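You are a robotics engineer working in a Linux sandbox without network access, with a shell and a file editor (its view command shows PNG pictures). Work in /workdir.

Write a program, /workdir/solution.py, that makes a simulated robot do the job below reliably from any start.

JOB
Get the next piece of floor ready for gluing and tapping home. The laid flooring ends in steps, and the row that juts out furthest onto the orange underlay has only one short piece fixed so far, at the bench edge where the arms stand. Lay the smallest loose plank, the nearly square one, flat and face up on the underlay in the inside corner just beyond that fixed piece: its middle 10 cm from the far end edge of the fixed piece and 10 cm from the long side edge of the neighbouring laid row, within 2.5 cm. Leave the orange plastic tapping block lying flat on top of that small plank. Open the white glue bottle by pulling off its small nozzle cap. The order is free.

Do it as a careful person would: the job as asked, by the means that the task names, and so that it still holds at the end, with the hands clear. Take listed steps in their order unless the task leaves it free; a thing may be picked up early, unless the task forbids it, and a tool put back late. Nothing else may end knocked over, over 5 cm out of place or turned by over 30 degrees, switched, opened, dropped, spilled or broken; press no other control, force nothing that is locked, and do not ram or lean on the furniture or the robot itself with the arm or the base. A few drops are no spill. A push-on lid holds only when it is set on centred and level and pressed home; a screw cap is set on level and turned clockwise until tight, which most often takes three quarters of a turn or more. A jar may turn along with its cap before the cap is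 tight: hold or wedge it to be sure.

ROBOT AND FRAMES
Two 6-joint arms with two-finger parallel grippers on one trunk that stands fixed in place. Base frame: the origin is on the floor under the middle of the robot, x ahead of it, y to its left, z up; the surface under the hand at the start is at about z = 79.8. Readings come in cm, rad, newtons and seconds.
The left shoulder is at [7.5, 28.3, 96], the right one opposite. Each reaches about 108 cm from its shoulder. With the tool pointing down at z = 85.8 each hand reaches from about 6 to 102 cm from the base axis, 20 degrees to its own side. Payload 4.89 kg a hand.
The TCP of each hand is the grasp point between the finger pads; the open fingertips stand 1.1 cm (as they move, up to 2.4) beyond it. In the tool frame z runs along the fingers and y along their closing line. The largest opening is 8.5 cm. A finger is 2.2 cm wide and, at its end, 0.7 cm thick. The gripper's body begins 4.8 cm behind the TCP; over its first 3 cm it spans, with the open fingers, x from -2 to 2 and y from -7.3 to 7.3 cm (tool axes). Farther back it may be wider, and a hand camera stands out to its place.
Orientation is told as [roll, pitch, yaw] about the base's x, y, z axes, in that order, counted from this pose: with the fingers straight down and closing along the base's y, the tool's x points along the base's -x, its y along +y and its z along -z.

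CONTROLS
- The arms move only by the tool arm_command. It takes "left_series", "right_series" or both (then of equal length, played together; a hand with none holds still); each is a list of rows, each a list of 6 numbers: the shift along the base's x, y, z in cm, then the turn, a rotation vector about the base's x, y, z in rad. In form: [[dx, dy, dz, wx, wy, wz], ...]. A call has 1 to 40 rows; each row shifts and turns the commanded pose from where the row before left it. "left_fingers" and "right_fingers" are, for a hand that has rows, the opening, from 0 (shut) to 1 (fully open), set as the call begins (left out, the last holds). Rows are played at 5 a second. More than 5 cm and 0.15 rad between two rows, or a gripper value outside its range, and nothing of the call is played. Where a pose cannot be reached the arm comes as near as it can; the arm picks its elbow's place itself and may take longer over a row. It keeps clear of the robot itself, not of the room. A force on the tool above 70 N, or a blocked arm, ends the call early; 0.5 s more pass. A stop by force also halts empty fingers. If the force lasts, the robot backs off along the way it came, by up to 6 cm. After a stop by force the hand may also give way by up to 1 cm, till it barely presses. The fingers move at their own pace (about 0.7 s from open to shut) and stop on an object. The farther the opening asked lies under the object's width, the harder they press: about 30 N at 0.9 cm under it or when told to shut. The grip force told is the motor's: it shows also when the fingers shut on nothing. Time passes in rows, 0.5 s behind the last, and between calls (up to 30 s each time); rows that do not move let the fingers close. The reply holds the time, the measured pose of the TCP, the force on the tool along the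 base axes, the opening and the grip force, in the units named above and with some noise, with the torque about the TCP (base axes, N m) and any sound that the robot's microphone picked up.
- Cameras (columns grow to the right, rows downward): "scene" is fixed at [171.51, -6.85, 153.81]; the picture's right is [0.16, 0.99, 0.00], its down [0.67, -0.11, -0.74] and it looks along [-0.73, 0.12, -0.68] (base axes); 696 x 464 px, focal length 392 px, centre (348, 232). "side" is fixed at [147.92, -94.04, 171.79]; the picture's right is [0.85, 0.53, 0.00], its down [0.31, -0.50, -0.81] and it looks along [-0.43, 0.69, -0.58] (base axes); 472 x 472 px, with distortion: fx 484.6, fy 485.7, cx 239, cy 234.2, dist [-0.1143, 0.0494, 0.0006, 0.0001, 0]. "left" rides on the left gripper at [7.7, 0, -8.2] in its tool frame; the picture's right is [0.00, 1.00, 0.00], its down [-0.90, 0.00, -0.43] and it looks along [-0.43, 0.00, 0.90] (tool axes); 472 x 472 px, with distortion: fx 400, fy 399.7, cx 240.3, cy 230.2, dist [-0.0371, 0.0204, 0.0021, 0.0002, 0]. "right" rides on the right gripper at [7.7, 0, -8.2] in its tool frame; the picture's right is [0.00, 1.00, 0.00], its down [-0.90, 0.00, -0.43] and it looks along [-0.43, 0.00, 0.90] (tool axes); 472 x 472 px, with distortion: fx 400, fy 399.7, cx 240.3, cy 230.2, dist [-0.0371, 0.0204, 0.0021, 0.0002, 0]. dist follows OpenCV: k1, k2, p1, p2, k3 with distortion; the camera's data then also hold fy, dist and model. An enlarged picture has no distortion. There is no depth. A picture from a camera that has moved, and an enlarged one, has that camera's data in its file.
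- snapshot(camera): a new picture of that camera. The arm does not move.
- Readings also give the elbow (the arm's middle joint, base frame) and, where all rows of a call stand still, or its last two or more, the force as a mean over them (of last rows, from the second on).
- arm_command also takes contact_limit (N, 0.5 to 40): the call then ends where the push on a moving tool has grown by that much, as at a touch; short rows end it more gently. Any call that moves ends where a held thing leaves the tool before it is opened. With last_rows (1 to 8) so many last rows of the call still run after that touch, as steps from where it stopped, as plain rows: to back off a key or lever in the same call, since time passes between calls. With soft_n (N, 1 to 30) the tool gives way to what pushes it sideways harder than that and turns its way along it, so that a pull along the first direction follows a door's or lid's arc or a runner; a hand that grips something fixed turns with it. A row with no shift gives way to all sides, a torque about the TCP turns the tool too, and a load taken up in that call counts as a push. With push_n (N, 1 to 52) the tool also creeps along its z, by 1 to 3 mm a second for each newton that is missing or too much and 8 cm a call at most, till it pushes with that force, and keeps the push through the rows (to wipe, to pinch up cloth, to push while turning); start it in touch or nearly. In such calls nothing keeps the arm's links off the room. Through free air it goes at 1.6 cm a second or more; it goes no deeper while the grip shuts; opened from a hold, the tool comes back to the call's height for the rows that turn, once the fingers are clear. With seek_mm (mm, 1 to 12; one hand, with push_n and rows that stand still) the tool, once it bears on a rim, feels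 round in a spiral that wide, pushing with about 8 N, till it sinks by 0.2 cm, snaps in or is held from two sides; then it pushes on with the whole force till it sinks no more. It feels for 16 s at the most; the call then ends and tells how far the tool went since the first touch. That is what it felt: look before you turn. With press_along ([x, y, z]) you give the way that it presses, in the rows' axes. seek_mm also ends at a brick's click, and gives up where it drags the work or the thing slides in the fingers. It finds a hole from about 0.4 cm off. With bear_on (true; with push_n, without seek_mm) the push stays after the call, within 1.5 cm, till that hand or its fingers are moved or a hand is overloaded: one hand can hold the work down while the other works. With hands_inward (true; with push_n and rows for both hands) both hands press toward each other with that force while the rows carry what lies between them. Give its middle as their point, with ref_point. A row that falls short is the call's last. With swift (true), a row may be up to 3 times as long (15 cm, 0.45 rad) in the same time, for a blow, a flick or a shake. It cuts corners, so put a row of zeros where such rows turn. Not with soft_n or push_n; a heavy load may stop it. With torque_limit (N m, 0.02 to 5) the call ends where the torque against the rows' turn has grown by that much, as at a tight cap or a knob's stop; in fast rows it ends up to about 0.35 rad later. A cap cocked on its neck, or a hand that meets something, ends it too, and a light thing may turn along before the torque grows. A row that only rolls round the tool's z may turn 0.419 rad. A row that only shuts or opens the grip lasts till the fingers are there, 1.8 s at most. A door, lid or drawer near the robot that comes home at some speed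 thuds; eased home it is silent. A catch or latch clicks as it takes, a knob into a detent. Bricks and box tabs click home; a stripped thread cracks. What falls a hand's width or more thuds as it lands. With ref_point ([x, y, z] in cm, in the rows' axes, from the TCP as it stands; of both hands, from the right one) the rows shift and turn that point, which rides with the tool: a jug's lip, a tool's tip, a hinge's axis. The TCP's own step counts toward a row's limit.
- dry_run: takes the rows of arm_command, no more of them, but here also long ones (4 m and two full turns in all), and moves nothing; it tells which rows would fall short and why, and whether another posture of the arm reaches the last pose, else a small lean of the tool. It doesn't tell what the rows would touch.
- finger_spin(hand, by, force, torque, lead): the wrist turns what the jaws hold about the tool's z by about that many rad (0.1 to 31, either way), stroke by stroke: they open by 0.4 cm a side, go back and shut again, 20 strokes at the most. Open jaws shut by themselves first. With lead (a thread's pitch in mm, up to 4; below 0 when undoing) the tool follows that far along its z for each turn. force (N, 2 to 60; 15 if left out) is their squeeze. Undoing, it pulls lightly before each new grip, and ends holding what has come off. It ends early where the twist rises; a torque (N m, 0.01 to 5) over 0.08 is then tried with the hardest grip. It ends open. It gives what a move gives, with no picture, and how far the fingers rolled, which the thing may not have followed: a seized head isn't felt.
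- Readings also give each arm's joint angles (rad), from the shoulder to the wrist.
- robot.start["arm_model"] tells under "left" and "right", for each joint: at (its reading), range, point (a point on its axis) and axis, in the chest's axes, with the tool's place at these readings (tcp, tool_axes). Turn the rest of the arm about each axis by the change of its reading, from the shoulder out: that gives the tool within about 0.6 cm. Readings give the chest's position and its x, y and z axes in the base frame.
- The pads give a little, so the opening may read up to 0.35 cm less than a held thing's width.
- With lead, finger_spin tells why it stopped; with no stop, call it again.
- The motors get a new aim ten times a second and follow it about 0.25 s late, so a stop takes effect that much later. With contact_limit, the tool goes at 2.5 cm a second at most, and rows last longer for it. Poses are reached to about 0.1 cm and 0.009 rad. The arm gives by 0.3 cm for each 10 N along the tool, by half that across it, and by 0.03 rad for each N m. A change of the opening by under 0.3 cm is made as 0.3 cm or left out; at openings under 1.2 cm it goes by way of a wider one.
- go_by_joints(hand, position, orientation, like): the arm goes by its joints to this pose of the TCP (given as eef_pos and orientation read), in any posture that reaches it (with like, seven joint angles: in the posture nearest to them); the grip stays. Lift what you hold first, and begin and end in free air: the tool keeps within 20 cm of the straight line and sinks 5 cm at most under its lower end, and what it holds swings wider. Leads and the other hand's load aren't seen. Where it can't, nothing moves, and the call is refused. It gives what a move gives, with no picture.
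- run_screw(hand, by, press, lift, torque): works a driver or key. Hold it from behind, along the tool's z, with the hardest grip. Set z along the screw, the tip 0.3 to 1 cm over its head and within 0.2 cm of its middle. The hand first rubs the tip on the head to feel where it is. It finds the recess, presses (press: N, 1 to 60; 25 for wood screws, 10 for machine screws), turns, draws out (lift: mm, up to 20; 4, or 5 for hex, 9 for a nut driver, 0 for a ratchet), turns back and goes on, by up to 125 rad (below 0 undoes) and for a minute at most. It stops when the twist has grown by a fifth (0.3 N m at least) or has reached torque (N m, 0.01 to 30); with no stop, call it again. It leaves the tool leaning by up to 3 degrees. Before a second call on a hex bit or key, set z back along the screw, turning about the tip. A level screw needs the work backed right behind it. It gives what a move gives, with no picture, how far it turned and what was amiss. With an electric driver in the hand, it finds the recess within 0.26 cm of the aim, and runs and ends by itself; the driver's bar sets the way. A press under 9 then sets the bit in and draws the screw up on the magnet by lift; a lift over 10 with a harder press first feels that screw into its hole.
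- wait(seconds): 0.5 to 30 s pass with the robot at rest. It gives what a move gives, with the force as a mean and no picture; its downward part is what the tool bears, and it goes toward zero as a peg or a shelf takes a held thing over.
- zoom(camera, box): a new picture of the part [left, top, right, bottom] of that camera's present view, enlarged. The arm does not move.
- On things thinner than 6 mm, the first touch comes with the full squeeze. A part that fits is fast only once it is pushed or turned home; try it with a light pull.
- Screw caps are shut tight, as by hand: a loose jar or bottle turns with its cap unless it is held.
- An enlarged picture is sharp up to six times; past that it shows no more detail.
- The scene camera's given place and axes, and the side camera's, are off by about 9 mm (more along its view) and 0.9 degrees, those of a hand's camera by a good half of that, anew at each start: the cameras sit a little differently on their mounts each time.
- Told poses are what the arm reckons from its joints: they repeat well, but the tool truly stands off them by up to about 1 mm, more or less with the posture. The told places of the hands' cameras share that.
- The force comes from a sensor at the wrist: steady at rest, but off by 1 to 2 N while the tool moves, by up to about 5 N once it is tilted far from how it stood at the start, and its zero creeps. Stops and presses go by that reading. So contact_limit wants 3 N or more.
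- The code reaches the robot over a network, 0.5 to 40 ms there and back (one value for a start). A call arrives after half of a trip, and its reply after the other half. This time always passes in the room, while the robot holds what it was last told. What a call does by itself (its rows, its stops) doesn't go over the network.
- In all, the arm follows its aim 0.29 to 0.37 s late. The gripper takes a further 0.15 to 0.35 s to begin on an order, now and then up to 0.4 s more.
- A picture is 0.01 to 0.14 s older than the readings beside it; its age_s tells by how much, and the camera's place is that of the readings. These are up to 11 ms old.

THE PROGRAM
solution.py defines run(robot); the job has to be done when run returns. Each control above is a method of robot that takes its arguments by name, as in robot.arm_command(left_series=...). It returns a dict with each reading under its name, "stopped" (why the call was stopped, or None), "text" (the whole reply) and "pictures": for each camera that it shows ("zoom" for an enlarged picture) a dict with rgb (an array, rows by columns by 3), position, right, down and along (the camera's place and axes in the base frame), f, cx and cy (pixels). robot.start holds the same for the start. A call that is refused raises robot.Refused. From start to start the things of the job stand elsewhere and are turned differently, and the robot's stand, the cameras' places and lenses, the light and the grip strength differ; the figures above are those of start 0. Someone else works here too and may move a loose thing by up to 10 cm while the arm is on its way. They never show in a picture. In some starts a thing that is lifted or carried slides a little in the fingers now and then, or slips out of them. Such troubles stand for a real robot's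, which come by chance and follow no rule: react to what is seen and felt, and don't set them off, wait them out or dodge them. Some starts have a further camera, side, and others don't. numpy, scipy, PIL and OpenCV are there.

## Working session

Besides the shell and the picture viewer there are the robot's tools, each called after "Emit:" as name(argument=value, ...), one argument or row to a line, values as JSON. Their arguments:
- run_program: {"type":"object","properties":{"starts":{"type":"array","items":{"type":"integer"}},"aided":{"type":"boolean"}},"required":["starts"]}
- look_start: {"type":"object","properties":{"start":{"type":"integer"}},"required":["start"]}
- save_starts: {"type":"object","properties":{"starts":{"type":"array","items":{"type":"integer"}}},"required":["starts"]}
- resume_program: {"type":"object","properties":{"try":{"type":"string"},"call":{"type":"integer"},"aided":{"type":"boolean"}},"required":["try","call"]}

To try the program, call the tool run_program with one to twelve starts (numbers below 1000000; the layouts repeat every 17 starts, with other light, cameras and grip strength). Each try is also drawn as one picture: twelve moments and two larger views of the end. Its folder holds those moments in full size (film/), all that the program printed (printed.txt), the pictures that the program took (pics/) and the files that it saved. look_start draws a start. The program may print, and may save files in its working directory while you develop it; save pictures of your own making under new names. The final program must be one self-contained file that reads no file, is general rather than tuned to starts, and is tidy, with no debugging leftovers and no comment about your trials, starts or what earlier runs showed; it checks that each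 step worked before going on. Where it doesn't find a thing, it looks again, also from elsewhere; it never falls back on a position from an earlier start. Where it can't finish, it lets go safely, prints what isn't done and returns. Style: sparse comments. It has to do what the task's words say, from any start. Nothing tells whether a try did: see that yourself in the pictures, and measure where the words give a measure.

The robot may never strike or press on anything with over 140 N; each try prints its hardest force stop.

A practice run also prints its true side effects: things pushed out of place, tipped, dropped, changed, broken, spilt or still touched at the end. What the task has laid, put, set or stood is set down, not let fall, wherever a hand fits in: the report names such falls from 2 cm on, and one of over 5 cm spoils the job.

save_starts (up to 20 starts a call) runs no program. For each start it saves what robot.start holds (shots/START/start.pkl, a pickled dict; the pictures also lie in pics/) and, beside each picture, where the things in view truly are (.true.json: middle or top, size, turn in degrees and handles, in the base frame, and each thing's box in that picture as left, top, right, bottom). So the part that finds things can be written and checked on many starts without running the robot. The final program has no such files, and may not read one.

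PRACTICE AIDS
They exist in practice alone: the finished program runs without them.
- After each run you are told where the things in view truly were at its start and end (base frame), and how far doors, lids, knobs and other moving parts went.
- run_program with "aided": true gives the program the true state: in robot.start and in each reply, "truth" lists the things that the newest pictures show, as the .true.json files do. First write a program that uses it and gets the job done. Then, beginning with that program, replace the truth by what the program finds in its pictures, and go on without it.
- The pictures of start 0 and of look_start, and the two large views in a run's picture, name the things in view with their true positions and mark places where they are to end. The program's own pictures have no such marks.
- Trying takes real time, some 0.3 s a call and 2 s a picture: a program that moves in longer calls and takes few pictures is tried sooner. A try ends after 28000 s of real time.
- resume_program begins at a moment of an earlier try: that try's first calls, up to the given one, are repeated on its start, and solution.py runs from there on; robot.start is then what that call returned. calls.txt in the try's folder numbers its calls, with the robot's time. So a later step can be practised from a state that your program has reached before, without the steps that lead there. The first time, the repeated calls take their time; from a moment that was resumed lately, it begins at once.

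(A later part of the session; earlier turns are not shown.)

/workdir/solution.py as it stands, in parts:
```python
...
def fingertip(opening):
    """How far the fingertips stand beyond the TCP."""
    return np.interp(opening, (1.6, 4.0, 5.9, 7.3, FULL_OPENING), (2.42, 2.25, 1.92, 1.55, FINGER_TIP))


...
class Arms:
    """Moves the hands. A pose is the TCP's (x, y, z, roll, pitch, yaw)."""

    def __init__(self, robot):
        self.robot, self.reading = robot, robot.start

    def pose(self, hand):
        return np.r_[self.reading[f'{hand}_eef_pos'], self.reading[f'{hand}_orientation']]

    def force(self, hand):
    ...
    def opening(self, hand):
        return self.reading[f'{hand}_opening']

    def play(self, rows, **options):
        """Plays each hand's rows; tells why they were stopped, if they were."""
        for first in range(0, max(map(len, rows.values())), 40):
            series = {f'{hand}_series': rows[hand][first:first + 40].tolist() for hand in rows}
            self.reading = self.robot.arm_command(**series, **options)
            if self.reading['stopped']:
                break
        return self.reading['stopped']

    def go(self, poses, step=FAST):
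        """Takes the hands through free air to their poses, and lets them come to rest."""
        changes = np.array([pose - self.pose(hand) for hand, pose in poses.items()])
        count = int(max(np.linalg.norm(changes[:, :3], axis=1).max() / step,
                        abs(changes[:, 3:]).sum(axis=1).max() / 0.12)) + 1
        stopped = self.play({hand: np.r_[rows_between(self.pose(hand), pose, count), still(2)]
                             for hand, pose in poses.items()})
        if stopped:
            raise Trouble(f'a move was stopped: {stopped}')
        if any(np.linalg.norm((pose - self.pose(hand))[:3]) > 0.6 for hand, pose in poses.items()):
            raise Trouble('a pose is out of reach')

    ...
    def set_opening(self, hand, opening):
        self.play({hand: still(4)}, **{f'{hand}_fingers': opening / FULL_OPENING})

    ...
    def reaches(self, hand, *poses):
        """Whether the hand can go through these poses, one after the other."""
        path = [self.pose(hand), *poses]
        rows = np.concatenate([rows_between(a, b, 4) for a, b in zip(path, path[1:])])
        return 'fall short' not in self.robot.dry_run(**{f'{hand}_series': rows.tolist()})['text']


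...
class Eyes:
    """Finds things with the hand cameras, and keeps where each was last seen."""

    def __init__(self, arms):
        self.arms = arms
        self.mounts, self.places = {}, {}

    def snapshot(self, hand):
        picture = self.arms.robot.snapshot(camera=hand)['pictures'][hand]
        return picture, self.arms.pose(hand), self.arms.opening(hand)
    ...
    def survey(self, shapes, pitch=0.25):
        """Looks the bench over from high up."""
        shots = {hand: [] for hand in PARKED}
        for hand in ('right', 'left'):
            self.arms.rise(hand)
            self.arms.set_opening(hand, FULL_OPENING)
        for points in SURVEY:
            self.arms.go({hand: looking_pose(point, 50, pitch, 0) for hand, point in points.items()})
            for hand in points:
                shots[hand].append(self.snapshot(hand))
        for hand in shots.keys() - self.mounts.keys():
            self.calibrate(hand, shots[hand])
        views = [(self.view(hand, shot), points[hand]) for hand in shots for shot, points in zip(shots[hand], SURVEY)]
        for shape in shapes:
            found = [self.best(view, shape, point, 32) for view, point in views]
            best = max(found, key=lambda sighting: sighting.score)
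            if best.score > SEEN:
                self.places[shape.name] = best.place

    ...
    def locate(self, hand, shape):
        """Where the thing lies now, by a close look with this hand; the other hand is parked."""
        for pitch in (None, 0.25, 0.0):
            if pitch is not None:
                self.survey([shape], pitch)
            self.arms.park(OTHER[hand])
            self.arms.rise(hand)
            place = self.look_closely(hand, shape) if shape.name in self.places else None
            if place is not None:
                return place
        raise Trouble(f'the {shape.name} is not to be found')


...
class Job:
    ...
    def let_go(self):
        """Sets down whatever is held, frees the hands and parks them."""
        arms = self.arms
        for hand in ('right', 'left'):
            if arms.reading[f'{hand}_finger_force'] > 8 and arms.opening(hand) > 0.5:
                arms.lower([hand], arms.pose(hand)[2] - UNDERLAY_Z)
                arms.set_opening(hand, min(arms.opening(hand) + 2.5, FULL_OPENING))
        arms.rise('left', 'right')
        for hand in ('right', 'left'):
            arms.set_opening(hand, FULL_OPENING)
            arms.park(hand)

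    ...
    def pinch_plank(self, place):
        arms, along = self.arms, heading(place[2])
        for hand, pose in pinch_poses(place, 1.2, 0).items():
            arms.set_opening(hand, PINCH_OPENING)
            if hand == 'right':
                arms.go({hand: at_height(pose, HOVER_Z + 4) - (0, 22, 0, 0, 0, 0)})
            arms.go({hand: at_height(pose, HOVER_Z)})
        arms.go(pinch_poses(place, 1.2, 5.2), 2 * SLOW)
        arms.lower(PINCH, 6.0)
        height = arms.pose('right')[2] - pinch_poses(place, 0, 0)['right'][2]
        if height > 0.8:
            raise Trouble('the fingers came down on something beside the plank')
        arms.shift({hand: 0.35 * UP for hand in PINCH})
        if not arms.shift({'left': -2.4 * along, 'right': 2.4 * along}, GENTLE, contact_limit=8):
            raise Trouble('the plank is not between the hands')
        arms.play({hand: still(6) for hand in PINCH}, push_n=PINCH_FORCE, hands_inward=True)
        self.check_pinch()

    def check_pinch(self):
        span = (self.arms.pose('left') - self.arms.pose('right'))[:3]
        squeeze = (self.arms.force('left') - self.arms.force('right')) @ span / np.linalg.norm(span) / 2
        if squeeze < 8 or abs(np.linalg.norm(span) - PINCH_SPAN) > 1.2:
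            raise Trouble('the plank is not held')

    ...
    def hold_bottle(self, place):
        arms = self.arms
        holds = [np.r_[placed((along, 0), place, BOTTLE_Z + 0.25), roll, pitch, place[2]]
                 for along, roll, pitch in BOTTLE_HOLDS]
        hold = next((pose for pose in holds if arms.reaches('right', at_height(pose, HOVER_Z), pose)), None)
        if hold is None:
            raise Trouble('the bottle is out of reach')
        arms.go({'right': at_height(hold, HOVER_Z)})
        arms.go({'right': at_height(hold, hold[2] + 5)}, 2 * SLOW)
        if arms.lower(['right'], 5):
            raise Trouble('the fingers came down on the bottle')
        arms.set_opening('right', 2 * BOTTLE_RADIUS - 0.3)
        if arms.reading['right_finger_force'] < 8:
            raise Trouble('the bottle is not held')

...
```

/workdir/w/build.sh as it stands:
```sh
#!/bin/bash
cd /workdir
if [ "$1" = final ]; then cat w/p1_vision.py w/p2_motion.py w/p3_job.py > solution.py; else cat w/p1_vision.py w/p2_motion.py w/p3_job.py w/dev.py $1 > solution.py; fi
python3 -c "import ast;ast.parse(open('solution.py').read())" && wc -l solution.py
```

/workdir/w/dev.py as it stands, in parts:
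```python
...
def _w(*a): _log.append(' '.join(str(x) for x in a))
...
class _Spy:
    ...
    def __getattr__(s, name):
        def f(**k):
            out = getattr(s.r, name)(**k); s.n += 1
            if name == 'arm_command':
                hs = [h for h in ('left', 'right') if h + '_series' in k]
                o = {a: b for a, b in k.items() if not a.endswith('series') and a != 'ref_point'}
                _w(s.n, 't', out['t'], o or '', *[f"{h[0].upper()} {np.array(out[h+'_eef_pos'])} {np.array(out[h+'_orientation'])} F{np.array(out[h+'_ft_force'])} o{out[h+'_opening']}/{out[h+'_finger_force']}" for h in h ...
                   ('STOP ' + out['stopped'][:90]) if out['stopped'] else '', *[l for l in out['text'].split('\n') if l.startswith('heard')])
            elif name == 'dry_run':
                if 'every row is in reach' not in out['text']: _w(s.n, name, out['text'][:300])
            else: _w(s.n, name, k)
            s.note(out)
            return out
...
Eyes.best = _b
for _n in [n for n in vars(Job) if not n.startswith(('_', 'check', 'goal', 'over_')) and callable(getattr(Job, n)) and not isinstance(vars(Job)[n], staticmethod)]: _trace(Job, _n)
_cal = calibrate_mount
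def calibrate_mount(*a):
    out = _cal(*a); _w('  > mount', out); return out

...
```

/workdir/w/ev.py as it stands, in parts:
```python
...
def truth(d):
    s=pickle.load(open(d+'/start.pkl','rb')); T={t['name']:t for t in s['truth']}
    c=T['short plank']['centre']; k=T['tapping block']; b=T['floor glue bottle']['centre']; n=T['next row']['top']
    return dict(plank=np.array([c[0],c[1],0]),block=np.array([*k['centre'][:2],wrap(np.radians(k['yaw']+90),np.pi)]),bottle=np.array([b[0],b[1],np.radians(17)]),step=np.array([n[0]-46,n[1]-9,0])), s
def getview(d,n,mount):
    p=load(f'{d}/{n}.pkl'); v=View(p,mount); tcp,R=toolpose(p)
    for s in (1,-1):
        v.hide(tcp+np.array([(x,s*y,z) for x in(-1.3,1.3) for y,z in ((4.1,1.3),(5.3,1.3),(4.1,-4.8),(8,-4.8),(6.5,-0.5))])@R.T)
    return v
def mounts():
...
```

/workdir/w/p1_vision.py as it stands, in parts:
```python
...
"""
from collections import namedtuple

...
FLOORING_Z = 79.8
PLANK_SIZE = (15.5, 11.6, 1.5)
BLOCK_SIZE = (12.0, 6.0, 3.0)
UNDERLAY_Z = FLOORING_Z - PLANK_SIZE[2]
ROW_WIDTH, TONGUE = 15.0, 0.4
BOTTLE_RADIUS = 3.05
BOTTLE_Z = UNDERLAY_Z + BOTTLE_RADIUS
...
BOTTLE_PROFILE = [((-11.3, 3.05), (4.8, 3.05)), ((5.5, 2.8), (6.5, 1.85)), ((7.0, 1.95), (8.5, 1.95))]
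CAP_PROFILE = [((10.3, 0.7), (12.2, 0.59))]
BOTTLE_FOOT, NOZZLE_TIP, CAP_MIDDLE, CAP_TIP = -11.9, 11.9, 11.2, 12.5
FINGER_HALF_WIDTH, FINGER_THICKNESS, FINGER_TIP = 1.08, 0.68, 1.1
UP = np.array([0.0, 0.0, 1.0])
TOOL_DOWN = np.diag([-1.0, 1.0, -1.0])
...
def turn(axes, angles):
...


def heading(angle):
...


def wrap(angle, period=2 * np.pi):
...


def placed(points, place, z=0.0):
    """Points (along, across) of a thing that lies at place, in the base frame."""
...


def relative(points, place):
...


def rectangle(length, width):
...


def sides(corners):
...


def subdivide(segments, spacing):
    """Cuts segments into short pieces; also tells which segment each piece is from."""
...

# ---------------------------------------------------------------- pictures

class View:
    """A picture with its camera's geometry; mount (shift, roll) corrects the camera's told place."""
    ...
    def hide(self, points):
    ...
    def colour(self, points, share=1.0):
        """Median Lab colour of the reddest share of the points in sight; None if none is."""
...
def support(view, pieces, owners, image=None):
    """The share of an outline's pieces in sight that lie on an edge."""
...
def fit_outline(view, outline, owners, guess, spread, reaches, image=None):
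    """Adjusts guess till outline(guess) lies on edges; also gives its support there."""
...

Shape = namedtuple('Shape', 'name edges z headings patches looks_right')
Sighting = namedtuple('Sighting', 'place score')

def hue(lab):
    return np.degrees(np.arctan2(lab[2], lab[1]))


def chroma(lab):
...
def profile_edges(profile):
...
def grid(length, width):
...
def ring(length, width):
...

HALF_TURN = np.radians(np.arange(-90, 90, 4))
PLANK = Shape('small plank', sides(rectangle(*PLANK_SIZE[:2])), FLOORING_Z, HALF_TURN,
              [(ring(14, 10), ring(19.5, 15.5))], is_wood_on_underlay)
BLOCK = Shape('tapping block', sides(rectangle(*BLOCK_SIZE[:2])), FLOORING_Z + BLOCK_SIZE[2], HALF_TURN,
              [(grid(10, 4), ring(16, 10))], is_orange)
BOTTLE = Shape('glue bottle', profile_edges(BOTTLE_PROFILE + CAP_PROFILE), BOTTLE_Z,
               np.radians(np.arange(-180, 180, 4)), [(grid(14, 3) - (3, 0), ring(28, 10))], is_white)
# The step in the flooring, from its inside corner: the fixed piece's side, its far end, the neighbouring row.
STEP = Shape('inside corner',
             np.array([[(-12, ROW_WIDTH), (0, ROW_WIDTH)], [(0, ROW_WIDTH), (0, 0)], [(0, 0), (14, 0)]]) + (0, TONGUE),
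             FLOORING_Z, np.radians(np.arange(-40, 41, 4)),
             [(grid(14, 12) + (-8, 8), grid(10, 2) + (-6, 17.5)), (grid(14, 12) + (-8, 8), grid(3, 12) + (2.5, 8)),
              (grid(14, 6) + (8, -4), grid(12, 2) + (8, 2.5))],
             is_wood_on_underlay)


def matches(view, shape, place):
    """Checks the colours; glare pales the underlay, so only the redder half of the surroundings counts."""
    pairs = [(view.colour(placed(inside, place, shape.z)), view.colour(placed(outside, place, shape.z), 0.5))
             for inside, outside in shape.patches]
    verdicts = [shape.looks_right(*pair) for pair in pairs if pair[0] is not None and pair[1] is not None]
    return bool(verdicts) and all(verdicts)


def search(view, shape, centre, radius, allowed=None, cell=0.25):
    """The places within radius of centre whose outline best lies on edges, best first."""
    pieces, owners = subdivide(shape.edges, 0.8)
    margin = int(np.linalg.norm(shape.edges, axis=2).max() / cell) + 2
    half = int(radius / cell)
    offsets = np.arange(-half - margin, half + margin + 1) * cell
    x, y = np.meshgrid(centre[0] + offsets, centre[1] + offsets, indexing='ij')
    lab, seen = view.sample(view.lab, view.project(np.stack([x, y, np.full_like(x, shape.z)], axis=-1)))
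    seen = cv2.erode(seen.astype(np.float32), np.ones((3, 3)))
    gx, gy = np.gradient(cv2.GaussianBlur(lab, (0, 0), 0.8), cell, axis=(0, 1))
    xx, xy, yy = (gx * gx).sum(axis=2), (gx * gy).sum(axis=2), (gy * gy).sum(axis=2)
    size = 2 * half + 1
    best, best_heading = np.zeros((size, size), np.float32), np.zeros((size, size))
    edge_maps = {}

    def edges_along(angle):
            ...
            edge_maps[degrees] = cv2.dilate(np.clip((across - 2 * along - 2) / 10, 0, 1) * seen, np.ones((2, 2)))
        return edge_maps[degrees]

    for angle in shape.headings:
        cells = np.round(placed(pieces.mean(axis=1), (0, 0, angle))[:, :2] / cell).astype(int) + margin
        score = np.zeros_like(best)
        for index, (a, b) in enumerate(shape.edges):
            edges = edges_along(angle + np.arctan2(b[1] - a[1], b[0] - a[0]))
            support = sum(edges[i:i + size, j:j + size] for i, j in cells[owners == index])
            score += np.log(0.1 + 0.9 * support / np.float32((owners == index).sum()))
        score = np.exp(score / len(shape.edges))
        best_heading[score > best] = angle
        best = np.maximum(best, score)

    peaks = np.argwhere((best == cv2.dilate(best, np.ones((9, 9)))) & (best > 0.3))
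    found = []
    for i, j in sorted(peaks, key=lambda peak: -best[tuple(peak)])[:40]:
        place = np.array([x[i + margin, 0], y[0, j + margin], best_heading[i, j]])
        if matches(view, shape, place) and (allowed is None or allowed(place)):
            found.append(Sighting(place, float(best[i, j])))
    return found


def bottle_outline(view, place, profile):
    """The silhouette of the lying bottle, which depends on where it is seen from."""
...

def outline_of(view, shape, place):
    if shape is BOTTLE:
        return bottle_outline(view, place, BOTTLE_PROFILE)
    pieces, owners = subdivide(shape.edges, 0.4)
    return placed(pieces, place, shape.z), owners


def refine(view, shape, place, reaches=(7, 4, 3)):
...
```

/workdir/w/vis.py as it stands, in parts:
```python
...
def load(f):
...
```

```bash
cd /workdir; for k in "small plank" "tapping block" "glue bottle" "inside corner"; do echo -n "$k: "; grep -h -B1 "> locate .* $k" runs/010_start*/log.txt | grep "> best" | awk '{print $NF}' | sort -n | head -8 | tr '\n' ' '; echo; done
cat > w/bcol.py <<'EOF'
from ev import *
M=pickle.load(open('w/mounts.pkl','rb'))
tr=[];fa=[]
for d in dirs:
    T,s=truth(d)
    v=getview(d,'R1',M[d,'right']); c=v.colour(placed(BLOCK.patches[0][0],T['block'],BLOCK.z)); tr.append([c[0],hue(c),chroma(c)])
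    for h,n,cc in (('left','L0',(50,15)),('left','L1',(74,15)),('right','R0',(42,-32)),('left','L4',T['bottle'][:2]),('left','L2',T['plank'][:2]),('left','L3',T['step'][:2])):
        v=getview(d,n,M[d,h])
        for g in search(v,BLOCK,cc,30)[:3]:
            c=v.colour(placed(BLOCK.patches[0][0],g.place,BLOCK.z)); r=refine(v,BLOCK,g.place); sc=(2*g.score+r.score)/3
            if np.linalg.norm(g.place[:2]-T['block'][:2])<1.5: tr.append([c[0],hue(c),chroma(c)])
            elif sc>0.66 and np.linalg.norm(g.place[:2]-T['block'][:2])>5: fa.append([sc,*(g.place-T['step']),c[0],hue(c),chroma(c)])
tr=np.array(tr); print(len(tr)); print(np.percentile(tr,[0,5,50,95,100],axis=0)); print(np.array(sorted(fa,reverse=True))[:14])
EOF
python3 w/bcol.py; ls runs/010_start10/pics | head -40 | tr '\n' ' '
```

```text
small plank: 0.83 0.85 0.86 0.86 0.86 0.86 0.86 0.86 
tapping block: 0.81 0.98 0.99 0.99 0.99 0.99 0.99 1.0 
glue bottle: 0.88 0.92 0.94 0.94 0.94 0.94 0.94 0.96 
inside corner: 0.91 0.97 0.97 0.97 0.97 0.98 0.98 0.98 
56
[[52.98 48.85 23.05]
 [55.35 50.33 44.65]
 [67.39 52.88 63.48]
 [76.29 59.28 70.31]
 [80.06 62.54 72.02]]
[[ 0.83 45.95 16.   -0.24 58.79 44.95 57.2 ]
 [ 0.81 45.7  15.25 -0.17 55.66 47.21 59.23]
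 [ 0.81 46.2  14.75 -0.17 57.14 48.08 50.97]
 [ 0.8  46.2  16.   -0.31 54.97 44.11 53.84]
 [ 0.8  46.2  15.25 -0.24 53.31 44.73 55.24]
 [ 0.8  46.45 16.25 -0.31 57.04 46.19 56.42]
 [ 0.8  45.95 15.25 -0.17 66.68 54.73 38.8 ]
 [ 0.79 45.95 16.   -0.31 57.22 45.11 57.49]
 [ 0.79 46.2  15.25 -0.31 61.02 45.93 60.15]
 [ 0.79 46.7  16.   -0.31 50.83 44.53 49.5 ]
 [ 0.78 44.95 15.5  -0.24 62.93 48.4  57.64]
 [ 0.78 46.45 15.75 -0.38 70.14 53.11 50.45]
 [ 0.77 46.2  15.25 -0.17 66.93 50.11 53.23]
 [ 0.77 46.2  15.   -0.24 62.2  47.61 65.14]]
000_left.json 000_left.png 000_right.json 000_right.png 000_scene.json 000_scene.png 000_side.json 000_side.png 005_left.json 005_left.png 006_right.json 006_right.png 008_left.json 008_left.png 009_right.json 009_right.png 012_left.json 012_left.png 013_right.json 013_right.png 018_left.json 018_left.png 022_left.json 022_left.png 059_left.json 059_left.png 064_right.json 064_right.png 067_right.json 067_right.png 085_right.json 085_right.png 090_left.json 090_left.png 092_left.json 092_left.png 100_left.json 100_left.png 122_left.json 122_left.png 
```

```bash
cd /workdir; python3 - <<'EOF'
s=open('w/p1_vision.py').read()
a=s.index("Shape = namedtuple"); b=s.index("def hue(lab)")
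s=s[:a]+'''# edges: its outline, which may lie at any of the heights; patches: pairs of areas on it and beside it,
# whose colours looks_right compares; sure: the score from which a close look is believed.
Shape = namedtuple('Shape', 'name edges heights headings patches looks_right sure')
Sighting = namedtuple('Sighting', 'place score')


'''+s[b:]
a=s.index("HALF_TURN = "); b=s.index("def search(")
s=s[:a]+'''HALF_TURN = np.radians(np.arange(-90, 90, 4))
PLANK = Shape('small plank', sides(rectangle(*PLANK_SIZE[:2])), (FLOORING_Z, FLOORING_Z + 1.2), HALF_TURN,
              [(ring(14, 10), ring(19.5, 15.5))], is_wood_on_underlay, 0.76)
BLOCK = Shape('tapping block', sides(rectangle(*BLOCK_SIZE[:2])),
              (FLOORING_Z + BLOCK_SIZE[2], UNDERLAY_Z + BLOCK_SIZE[2]), HALF_TURN,
              [(grid(10, 4), ring(16, 10))], is_orange, 0.8)
BOTTLE = Shape('glue bottle', profile_edges(BOTTLE_PROFILE), (BOTTLE_Z,), np.r_[HALF_TURN, HALF_TURN + np.pi],
               [(grid(14, 3) - (3, 0), ring(28, 10))], is_white, 0.82)
# The step in the flooring, from its inside corner: the fixed piece's side, its far end, the neighbouring row.
STEP = Shape('inside corner',
             np.array([[(-12, ROW_WIDTH), (0, ROW_WIDTH)], [(0, ROW_WIDTH), (0, 0)], [(0, 0), (14, 0)]]) + (0, TONGUE),
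             (FLOORING_Z,), np.radians(np.arange(-40, 41, 4)),
             [(grid(14, 12) + (-8, 8), grid(10, 2) + (-6, 17.5)), (grid(14, 12) + (-8, 8), grid(3, 12) + (2.5, 8)),
              (grid(14, 6) + (8, -4), grid(12, 2) + (8, 2.5))], is_wood_on_underlay, 0.8)


def matches(view, shape, place, z):
    """Checks the colours; glare pales the underlay, so only the redder half of the surroundings counts."""
    pairs = [(view.colour(placed(inside, place, z)), view.colour(placed(outside, place, z), 0.5))
             for inside, outside in shape.patches]
    verdicts = [shape.looks_right(*pair) for pair in pairs if pair[0] is not None and pair[1] is not None]
    return bool(verdicts) and all(verdicts)


'''+s[b:]
s=s.replace("def search(view, shape, centre, radius, allowed=None, cell=0.25):","def search(view, shape, z, centre, radius, cell=0.25):")
s=s.replace("np.full_like(x, shape.z)","np.full_like(x, z)")
s=s.replace("        if matches(view, shape, place) and (allowed is None or allowed(place)):","        if matches(view, shape, place, z):")
s=s.replace("""            support = sum(edges[i:i + size, j:j + size] for i, j in cells[owners == index])
            score += np.log(0.1 + 0.9 * support / np.float32((owners == index).sum()))""","""            hits = sum(edges[i:i + size, j:j + size] for i, j in cells[owners == index])
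            score += np.log(0.1 + 0.9 * hits / np.float32((owners == index).sum()))""")
a=s.index("def outline_of(")
s=s[:a]+'''def refine(view, shape, place, z, reaches=(7, 4, 3)):
    pieces, owners = subdivide(shape.edges, 0.4)
    if shape is BOTTLE:
        owners = bottle_outline(view, place, BOTTLE_PROFILE)[1]

    def outline(trial):
        return bottle_outline(view, trial, BOTTLE_PROFILE)[0] if shape is BOTTLE else placed(pieces, trial, z)

    return Sighting(*fit_outline(view, outline, owners, place, np.array([0.5, 0.5, 0.05]), reaches))
'''
s=s.replace("BOTTLE_FOOT, NOZZLE_TIP, CAP_MIDDLE, CAP_TIP = -11.9, 11.9, 11.2, 12.5","BOTTLE_LENGTH, CAP_MIDDLE = 25.0, 11.2")
s=s.replace("from collections import namedtuple","from collections import Counter, namedtuple")
open('w/p1_vision.py','w').write(s)
EOF
cat > w/p2_motion.py <<'EOF'


# ---------------------------------------------------------------- moving

HANDS = ('left', 'right')
OTHER = {'left': 'right', 'right': 'left'}
PARKED = {'left': np.array([45, 48, 108, 0, 0, 0.0]), 'right': np.array([35, -35, 108, 0, 0, 0.0])}
HOVER_Z = 92.0
FULL_OPENING = 8.5
FAST, BRISK, SLOW, GENTLE = 3.5, 2.0, 1.0, 0.3  # cm a row
TOUCH = 5.0  # N


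class Trouble(Exception):
    """Something did not go as it should."""


def tool_axes(pose):
    return turn('xyz', pose[3:]) @ TOOL_DOWN


def fingertip(opening):
    """How far the fingertips stand beyond the TCP."""
    return np.interp(opening, (1.6, 4.0, 5.9, 7.3, FULL_OPENING), (2.42, 2.25, 1.92, 1.55, FINGER_TIP))


def pose_at(place, along, z, roll=0.0, pitch=0.0):
    """A pose on a thing's axis, with the fingers closing across it."""
    return np.r_[placed((along, 0), place, z), roll, pitch, place[2]]


def at_height(pose, z):
    return np.r_[pose[:2], z, pose[3:]]


def rows_between(start, end, count):
    poses = np.linspace(start, end, count + 1)
    turns = Rotation.from_euler('xyz', poses[:, 3:])
    return np.c_[np.diff(poses[:, :3], axis=0), (turns[1:] * turns[:-1].inv()).as_rotvec()]


def steady_rows(shift, step, yaw=0.0):
    count = int(max(np.linalg.norm(shift) / step, abs(yaw) / 0.03)) + 1
    return np.tile(np.r_[shift, 0, 0, yaw] / count, (count, 1))


def still(count):
    return np.zeros((count, 6))


class Arms:
    """Moves the hands. A pose is the TCP's (x, y, z, roll, pitch, yaw)."""

    def __init__(self, robot):
        self.robot, self.reading = robot, robot.start

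    def pose(self, hand):
        return np.r_[self.reading[f'{hand}_eef_pos'], self.reading[f'{hand}_orientation']]

    def opening(self, hand):
        return self.reading[f'{hand}_opening']

    def grips(self, hand):
        return self.opening(hand) > 0.5 and self.reading[f'{hand}_finger_force'] > 8

    def span(self):
        return (self.pose('left') - self.pose('right'))[:3]

    def squeeze(self):
        """The force with which the hands press toward each other."""
        outward = self.span() / np.linalg.norm(self.span())
        return min(outward @ self.reading['left_ft_force'], -outward @ self.reading['right_ft_force'])

    def play(self, rows, **options):
        """Plays each hand's rows; tells why they were stopped, if they were."""
        for first in range(0, max(map(len, rows.values())), 40):
            series = {f'{hand}_series': rows[hand][first:first + 40].tolist() for hand in rows}
            try:
                self.reading = self.robot.arm_command(**series, **options)
            except self.robot.Refused as refusal:
                raise Trouble(f'a move was refused: {refusal}') from refusal
            if self.reading['stopped']:
                break
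        return self.reading['stopped']

    def go(self, poses, step=FAST):
        """Takes the hands through free air to their poses, and lets them come to rest."""
        changes = np.array([pose - self.pose(hand) for hand, pose in poses.items()])
        count = int(max(np.linalg.norm(changes[:, :3], axis=1).max() / step,
                        abs(changes[:, 3:]).sum(axis=1).max() / 0.12)) + 1
        stopped = self.play({hand: np.r_[rows_between(self.pose(hand), pose, count), still(2)]
                             for hand, pose in poses.items()})
        if stopped:
            raise Trouble(f'a move was cut short: {stopped}')
        if any(np.linalg.norm((pose - self.pose(hand))[:3]) > 0.6 for hand, pose in poses.items()):
            raise Trouble('a pose is out of reach')

    def shift(self, hands, shift, step=SLOW, **options):
        return self.play({hand: steady_rows(shift, step) for hand in hands}, **options)

    def spread(self, distance, **options):
        """Moves each hand away from the other."""
        level = self.span() * (1, 1, 0)
        rows = steady_rows(distance * level / np.linalg.norm(level), GENTLE)
        return self.play({'left': rows, 'right': -rows}, **options)

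    def lower(self, hands, depth=None):
        """Lowers the hands by depth, or else to the underlay at most; tells whether they touched something."""
        if depth is None:
            depth = min(self.pose(hand)[2] - fingertip(self.opening(hand)) for hand in hands) - UNDERLAY_Z + 0.6
        return bool(self.shift(hands, -depth * UP, GENTLE, contact_limit=TOUCH))

    def rise(self, hand):
        height = HOVER_Z - self.pose(hand)[2]
        if height > 1:
            self.shift([hand], height * UP, BRISK)

    def set_opening(self, hand, opening):
        if abs(opening - self.opening(hand)) > 0.2:
            self.play({hand: still(4)}, **{f'{hand}_fingers': min(opening / FULL_OPENING, 1.0)})

    def park(self, hand):
        self.rise(hand)
        if np.linalg.norm(self.pose(hand) - PARKED[hand]) > 1:
            self.go({hand: PARKED[hand]})

    def reaches(self, hand, *poses):
        """Whether the hand can go through these poses, one after the other."""
        path = [self.pose(hand), *poses]
        rows = np.concatenate([rows_between(a, b, 4) for a, b in zip(path, path[1:])])
        return 'fall short' not in self.robot.dry_run(**{f'{hand}_series': rows.tolist()})['text']

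    def let_go(self):
        """Sets down whatever is held, and leaves both hands open above the bench."""
        if self.squeeze() > 8:
            self.lower(HANDS)
            self.spread(0.6)
        for hand in HANDS:
            if self.grips(hand):
                self.lower([hand])
            self.set_opening(hand, min(self.opening(hand) + 2.6, FULL_OPENING))
        for hand in HANDS:
            self.rise(hand)
            self.set_opening(hand, FULL_OPENING)


# ---------------------------------------------------------------- looking

CAMERA_PLACE, CAMERA_AXIS = np.array([7.7, 0, -8.2]), np.array([-0.43, 0, 0.90])
# Points of the bench that the hands look at together; between them they cover the reach.
SURVEY = [{'left': (42, 24), 'right': (40, -45)}, {'left': (76, 18), 'right': (40, -15)},
          {'left': (50, 0), 'right': (60, -40)}]
# Distance, pitch and yaw of the looks at one thing, in the order they are tried.
CLOSE_LOOKS = [(28, 0.3, 0.0), (38, 0.3, 0.0), (32, 0.05, 0.5), (32, 0.4, -0.5)]


def looking_pose(point, distance, pitch, yaw):
    pose = np.array([point[0], point[1], FLOORING_Z, 0, pitch, yaw])
    pose[:3] -= tool_axes(pose) @ (CAMERA_PLACE + distance * CAMERA_AXIS)
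    return pose


def distance_between(a, b):
    return np.linalg.norm(a[:2] - b[:2])


class Eyes:
    """Finds things with the hand cameras, and keeps where each was last seen."""

    def __init__(self, arms):
        self.arms = arms
        self.mounts, self.places = {}, {}

    def snapshot(self, hand):
        picture = self.arms.robot.snapshot(camera=hand)['pictures'][hand]
        return picture, self.arms.pose(hand), self.arms.opening(hand)

    def view(self, hand, shot=None):
        picture, pose, opening = shot or self.snapshot(hand)
        view = View(picture, self.mounts[hand])
        inner, tip = opening / 2 - 0.15, fingertip(opening) + 0.2
        finger = np.array([(x, inner + y, z) for x in (-1.3, 1.3)
                           for y, z in ((0, tip), (1.2, tip), (2.4, tip - 1.8), (3.9, -4.8), (0, -4.8))])
        for side in (1, -1):
            view.hide(pose[:3] + finger * (1, side, 1) @ tool_axes(pose).T)
        return view

    def calibrate(self, hand, shots):
        _, pose, opening = shots[-1]
        mount, quality = calibrate_mount([shot[0] for shot in shots], pose[:3], tool_axes(pose), opening)
        self.mounts[hand] = mount if quality > 0.8 else np.zeros(4)

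    def survey(self, shapes, pitch=0.25):
        """Looks the bench over from high up."""
        shots = {hand: [] for hand in HANDS}
        for points in SURVEY:
            self.arms.go({hand: looking_pose(points[hand], 50, pitch, 0) for hand in HANDS})
            for hand in HANDS:
                shots[hand].append(self.snapshot(hand))
        for hand in HANDS:
            if hand not in self.mounts:
                self.calibrate(hand, shots[hand])
        views = [(self.view(hand, shot), points[hand]) for hand in HANDS for shot, points in zip(shots[hand], SURVEY)]
        for shape in shapes:
            best = max((self.best(view, shape, point, 32) for view, point in views), key=lambda found: found.score)
            if best.score > shape.sure - 0.15:
                self.places[shape.name] = best.place

    def best(self, view, shape, centre, radius):
        best = Sighting(None, 0.0)
        for z in shape.heights:
            found = next((s for s in search(view, shape, z, centre, radius) if self.possible(shape, s.place)), None)
            if found:
                fit = refine(view, shape, found.place, z)
                best = max(best, Sighting(fit.place, (2 * found.score + fit.score) / 3), key=lambda s: s.score)
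        return best

    def possible(self, shape, place):
        """Keeps the small plank from being taken for the fixed piece."""
        if shape is not STEP or PLANK.name not in self.places:
            return True
        return distance_between(placed((-8, 8), place), self.places[PLANK.name]) > 8

    def look_closely(self, hand, shape):
        for look in CLOSE_LOOKS:
            for _ in range(3):
                guess = self.places[shape.name]
                pose = looking_pose(placed(shape.edges.mean(axis=(0, 1)), guess), *look)
                if not self.arms.reaches(hand, pose):
                    break
                self.arms.go({hand: pose})
                sighting = self.best(self.view(hand), shape, guess, 14)
                if sighting.score < shape.sure:
                    break
                self.places[shape.name] = sighting.place
                if distance_between(sighting.place, guess) < 3:
                    return sighting.place
        return None

    def locate(self, hand, shape):
        """Where the thing lies now, by a close look with this hand."""
        for pitch in (None, 0.25, 0.0):
            if pitch is not None:
                self.survey([shape], pitch)
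            self.arms.park(OTHER[hand])
            self.arms.rise(hand)
            place = self.look_closely(hand, shape) if shape.name in self.places else None
            if place is not None:
                return place
        raise Trouble(f'the {shape.name} is not to be found')

    def last_seen(self, hand, shape):
        return self.places[shape.name] if shape.name in self.places else self.locate(hand, shape)
EOF
cat > w/p3_job.py <<'EOF'


# ---------------------------------------------------------------- the job

GOAL, BLOCK_ASIDE = (10.0, 10.0), (-6.0, -18.0)  # from the inside corner
PINCH_OPENING, PINCH_FORCE, PINCH_SPAN = 5.9, 20.0, 17.6
# For each hand: where along the plank it meets the end, its pitch, and its TCP's height over its lowest point.
PINCH = {'left': (9.3, 0.245, 2.12), 'right': (-8.95, -0.035, 1.92)}
FINGER_ROOM = 1.5
LOW_LIFT, HIGH_LIFT, BLOCK_LIFT = 2.3, 7.0, 3.2
# Half sizes of the plank with its tongue, and of the fingers at its ends.
PLANK_AREA = [(7.75, 6.5)]
PINCHED_AREA = PLANK_AREA + [(11.0, 4.5)]
# Ways to hold the bottle (along it, roll, pitch) and the cap (pitch); the later ones reach farther.
BOTTLE_HOLDS = [(-5.0, 0.0, -0.17), (-7.0, 0.15, -0.3), (-8.5, 0.28, -0.42)]
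CAP_PITCHES = (0.21, 0.0, -0.2)
CAP_WIDTH, CAP_PULL, CAP_LOOK_Z = 1.6, 4.5, 89.0
TRIES = 7

Step = namedtuple('Step', 'name is_done do')


def outline_points(length, width, place):
    return placed(subdivide(sides(rectangle(length, width)), 0.7)[0][:, 0], place)


def clearance(route, area, obstacles):
    """The least gap between the obstacles' points and an area that is moved along a route of places."""
    places = np.concatenate([np.linspace(start, end, 16) for start, end in zip(route, route[1:])])
    return min((abs(relative(obstacles, place))[:, None] - area).max(axis=2).min() for place in places)


def plan_route(start, goal, obstacles):
    """The pinched plank's best route over one waypoint, and its clearance."""
    routes = [np.array([start, start + (goal - start) * (u, v, 0.5), goal])
              for u in np.linspace(0, 1, 13) for v in np.linspace(0, 1, 9)]

    def merit(route):
        length = sum(map(distance_between, route, route[1:]))
        return min(clearance(route, PINCHED_AREA, obstacles), 2.5) - 0.02 * length

    best = max(routes, key=merit)
    return best, clearance(best, PINCHED_AREA, obstacles)


class Job:
    def __init__(self, robot):
        self.arms = Arms(robot)
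        self.eyes = Eyes(self.arms)
        self.corner = None
        self.cap_pulled = False

    def from_corner(self, point):
        if self.corner is None:
            self.corner = self.eyes.locate('left', STEP)
        return np.r_[placed(point, self.corner)[:2], self.corner[2]]

    def check_grip(self, hand, width, name):
        if abs(self.arms.opening(hand) - width) > 0.45 or not self.arms.grips(hand):
            raise Trouble(f'the {name} is not held')

    # The plank is wider than a hand opens. Pinched end to end between both hands, it is lifted
    # over the fixed piece; once it is past that, fingertips on its face slide it into place.

    def find_plank(self):
        goal = self.from_corner(GOAL)
        place = self.eyes.locate('left', PLANK)
        place[2] = goal[2] + wrap(place[2] - goal[2], np.pi)
        return place

    def plank_is_laid(self):
        place, goal = self.find_plank(), self.from_corner(GOAL)
        return distance_between(place, goal) < 1.5 and abs(place[2] - goal[2]) < 0.12

    def lay_plank(self):
        along, across = relative(self.eyes.places[PLANK.name], self.corner)
        if along < PLANK_SIZE[0] / 2 and across > ROW_WIDTH + PLANK_SIZE[1] / 2:
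            self.carry_plank(*self.clear_route())
            self.find_plank()
        self.slide_plank()

    def block_points(self):
        return outline_points(*BLOCK_SIZE[:2], self.eyes.last_seen('right', BLOCK))

    def move_block_aside(self):
        self.eyes.locate('right', BLOCK)
        self.move_block(self.from_corner(BLOCK_ASIDE))
        self.find_plank()

    def clear_route(self):
        """The route and the lift for the plank; the block is moved if it is in the way."""
        goal = self.from_corner(np.add(GOAL, (FINGER_ROOM, 0)))
        bottle = outline_points(BOTTLE_LENGTH, 2 * BOTTLE_RADIUS, self.eyes.last_seen('left', BOTTLE))
        route, gap = plan_route(self.eyes.places[PLANK.name], goal, np.r_[bottle, self.block_points()])
        if gap < 1.2 and clearance(route, PINCHED_AREA, self.block_points()) < 2.5:
            self.move_block_aside()
            route, gap = plan_route(self.eyes.places[PLANK.name], goal, bottle)
        return route, LOW_LIFT if gap > 0.5 else HIGH_LIFT

    def pinch_plank(self, place):
        arms = self.arms
        down = {hand: pose_at(place, along + 1.2 * np.sign(along), UNDERLAY_Z + height, pitch=pitch)
                for hand, (along, pitch, height) in PINCH.items()}
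        arms.park('right')
        for hand in HANDS:
            arms.set_opening(hand, PINCH_OPENING)
        arms.go({'left': at_height(down['left'], HOVER_Z)})
        arms.go({'right': at_height(down['right'], HOVER_Z + 4) - (0, 22, 0, 0, 0, 0)})
        arms.go({'right': at_height(down['right'], HOVER_Z)})
        arms.go({hand: at_height(pose, pose[2] + 5.2) for hand, pose in down.items()}, BRISK)
        arms.lower(HANDS)
        if arms.pose('right')[2] > down['right'][2] + 0.8:
            raise Trouble('the fingers did not get down beside the plank')
        arms.shift(HANDS, 0.35 * UP)
        if not arms.spread(-2.4, contact_limit=8):
            raise Trouble('the plank is not between the hands')
        arms.play({hand: still(6) for hand in HANDS}, push_n=PINCH_FORCE, hands_inward=True)
        self.check_pinch()

    def check_pinch(self):
        if self.arms.squeeze() < 8 or abs(np.linalg.norm(self.arms.span()) - PINCH_SPAN) > 1.2:
            raise Trouble('the plank is not held')

    def carry_plank(self, route, lift):
        arms = self.arms
        self.pinch_plank(route[0])
        arms.shift(HANDS, lift * UP, 2 * GENTLE)
        self.check_pinch()
        for start, end in zip(route, route[1:]):
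            legs = int(distance_between(start, end) / 6) + 1
            change = (end - start) / legs
            for _ in range(legs):
                rows = steady_rows(np.r_[change[:2], 0], SLOW, change[2])
                arms.play({hand: rows for hand in HANDS}, ref_point=(arms.span() / 2).tolist())
                self.eyes.places[PLANK.name] = self.eyes.places[PLANK.name] + change
                self.check_pinch()
        arms.let_go()

    def slide_plank(self):
        arms, goal = self.arms, self.from_corner(GOAL)
        if clearance([self.eyes.places[PLANK.name], goal], PLANK_AREA, self.block_points()) < 0.5:
            self.move_block_aside()
        place = self.eyes.places[PLANK.name]
        arms.park('right')
        arms.set_opening('left', PINCH_OPENING)
        arms.go({'left': pose_at(place, 0, HOVER_Z)})
        arms.go({'left': pose_at(place, 0, HOVER_Z - 5)}, BRISK)
        arms.lower(['left'])
        if not -0.5 < arms.pose('left')[2] - fingertip(PINCH_OPENING) - FLOORING_Z < 2:
            raise Trouble('the plank is not under the fingers')
        change = goal - place
        arms.play({'left': np.r_[still(5), steady_rows(np.r_[change[:2], 0], GENTLE, change[2])]}, push_n=8)
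        self.eyes.places[PLANK.name] = goal
        arms.rise('left')

    # The block is taken across its width by the right hand.

    def block_is_on_plank(self):
        plank = self.eyes.last_seen('left', PLANK)
        corners = placed(rectangle(*BLOCK_SIZE[:2]), self.eyes.locate('right', BLOCK))
        return bool((abs(relative(corners, plank)) < np.array(PLANK_SIZE[:2]) / 2 + 0.2).all())

    def put_block_on_plank(self):
        self.move_block(self.eyes.places[PLANK.name])

    def move_block(self, target):
        arms, place = self.arms, self.eyes.places[BLOCK.name]
        over = pose_at(np.r_[place[:2], wrap(place[2], np.pi)], 0, HOVER_Z)
        arms.go({'right': over})
        arms.go({'right': at_height(over, HOVER_Z - 6)}, BRISK)
        arms.lower(['right'])
        ground = arms.pose('right')[2] - FINGER_TIP
        if ground > FLOORING_Z + 0.8:
            raise Trouble('the fingers did not get down beside the block')
        arms.shift(['right'], 1.2 * UP)
        arms.set_opening('right', 0)
        self.check_grip('right', BLOCK_SIZE[1], BLOCK.name)
        try:
            arms.shift(['right'], (FLOORING_Z + BLOCK_LIFT - ground) * UP, 2 * GENTLE)
            self.check_grip('right', BLOCK_SIZE[1], BLOCK.name)
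            arms.go({'right': pose_at(np.r_[target[:2], wrap(target[2], np.pi)], 0, arms.pose('right')[2])}, SLOW)
            self.check_grip('right', BLOCK_SIZE[1], BLOCK.name)
        finally:
            self.eyes.places[BLOCK.name] = arms.pose('right')[[0, 1, 5]]
        arms.let_go()

    # The right hand holds the bottle where it lies, while the left one pulls the cap off.

    def cap_is_off(self):
        return self.cap_pulled and not self.look_at_cap(self.go_over_cap())[1]

    def go_over_cap(self):
        place = self.eyes.locate('left', BOTTLE)
        for pitch in CAP_PITCHES:
            over = pose_at(place, CAP_MIDDLE, CAP_LOOK_Z, pitch=pitch)
            if self.arms.reaches('left', over, pose_at(place, CAP_MIDDLE + CAP_PULL + 0.5, BOTTLE_Z + 5, pitch=pitch)):
                self.arms.go({'left': over})
                return place
        raise Trouble('the cap is out of reach')

    def look_at_cap(self, place):
        """The bottle's place by a look from over its neck, and whether the cap is on."""
        view = self.eyes.view('left')
        fit = refine(view, BOTTLE, place, BOTTLE_Z, (14, 8, 4))
        if fit.score < 0.85:
            raise Trouble('the bottle is not where it was seen')
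        return fit.place, support(view, *bottle_outline(view, fit.place, CAP_PROFILE)) > 0.4

    def hold_bottle(self, place):
        arms = self.arms
        holds = [pose_at(place, along, BOTTLE_Z + 0.25, roll, pitch) for along, roll, pitch in BOTTLE_HOLDS]
        hold = next((pose for pose in holds if arms.reaches('right', at_height(pose, HOVER_Z), pose)), None)
        if hold is None:
            raise Trouble('the bottle is out of reach')
        backward = np.r_[-tool_axes(hold)[:, 2], 0, 0, 0]
        arms.go({'right': hold + 10.5 * backward})
        arms.go({'right': hold + 5 * backward}, BRISK)
        if arms.shift(['right'], -5 * backward[:3], GENTLE, contact_limit=TOUCH):
            raise Trouble('the fingers did not get down beside the bottle')
        arms.set_opening('right', 2 * BOTTLE_RADIUS - 0.8)
        self.check_grip('right', 2 * BOTTLE_RADIUS, BOTTLE.name)

    def pull_cap(self):
        arms = self.arms
        place = self.go_over_cap()
        self.hold_bottle(place)
        place = self.look_at_cap(place)[0]
        pitch = arms.pose('left')[4]
        arms.set_opening('left', CAP_WIDTH + 2.6)
        arms.go({'left': pose_at(place, CAP_MIDDLE + 0.2 + 1.3 * np.sin(pitch), BOTTLE_Z + 4.8, pitch=pitch)}, SLOW)
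        if arms.lower(['left'], 3.5):
            raise Trouble('the fingers did not get down beside the cap')
        arms.set_opening('left', 0)
        self.check_grip('left', CAP_WIDTH, 'cap')
        self.cap_pulled = True
        arms.shift(['left'], CAP_PULL * heading(place[2]), GENTLE)
        self.check_grip('left', CAP_WIDTH, 'cap')
        arms.set_opening('right', FULL_OPENING)
        arms.let_go()

    def work_through(self, steps, confirmed):
        """Works till looks confirm every step; any work may undo a step, so all are then checked anew."""
        tries = Counter()
        while pending := [step for step in steps if step not in confirmed and tries[step] < TRIES]:
            step = pending[0]
            try:
                if step.is_done():
                    confirmed.add(step)
                    continue
                confirmed.clear()
                step.do()
            except Trouble as trouble:
                print(f'Trying to {step.name}: {trouble}.')
            tries[step] += 1
            self.arms.let_go()


def run(robot):
    job = Job(robot)
    steps = [Step('lay the small plank in the corner', job.plank_is_laid, job.lay_plank),
             Step('leave the block on the plank', job.block_is_on_plank, job.put_block_on_plank),
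             Step('pull the cap off the glue bottle', job.cap_is_off, job.pull_cap)]
    confirmed = set()
    try:
        job.arms.let_go()
        job.eyes.survey([PLANK, BLOCK, BOTTLE, STEP])
        job.work_through(steps, confirmed)
        job.arms.park('right')
        job.arms.park('left')
    except Trouble as trouble:
        print(f'Stopping: {trouble}.')
        job.arms.let_go()
    missing = [step.name for step in steps if step not in confirmed]
    print('Not done: ' + '; '.join(missing) + '.' if missing else 'Done.')
EOF
sed -i "s/not n.startswith(('_', 'check', 'goal', 'over_'))/not n.startswith(('_', 'check', 'from_corner', 'block_points', 'find_plank'))/" w/dev.py
sed -i "s/ F{np.array(out\[h+'_ft_force'\])}/ F{np.array(out[h+'_ft_force'])} Tz{out[h+'_wrist_torque'][2]}/" w/dev.py
cat >> w/dev.py <<'EOF'

_refine = refine
def refine(view, shape, place, z, reaches=(7, 4, 3)):
    out = _refine(view, shape, place, z, reaches)
    if reaches[0] > 7: _w('  > neck fit', out.place, round(float(out.score), 2))
    return out
EOF
w/build.sh
```

```text
925 solution.py
```

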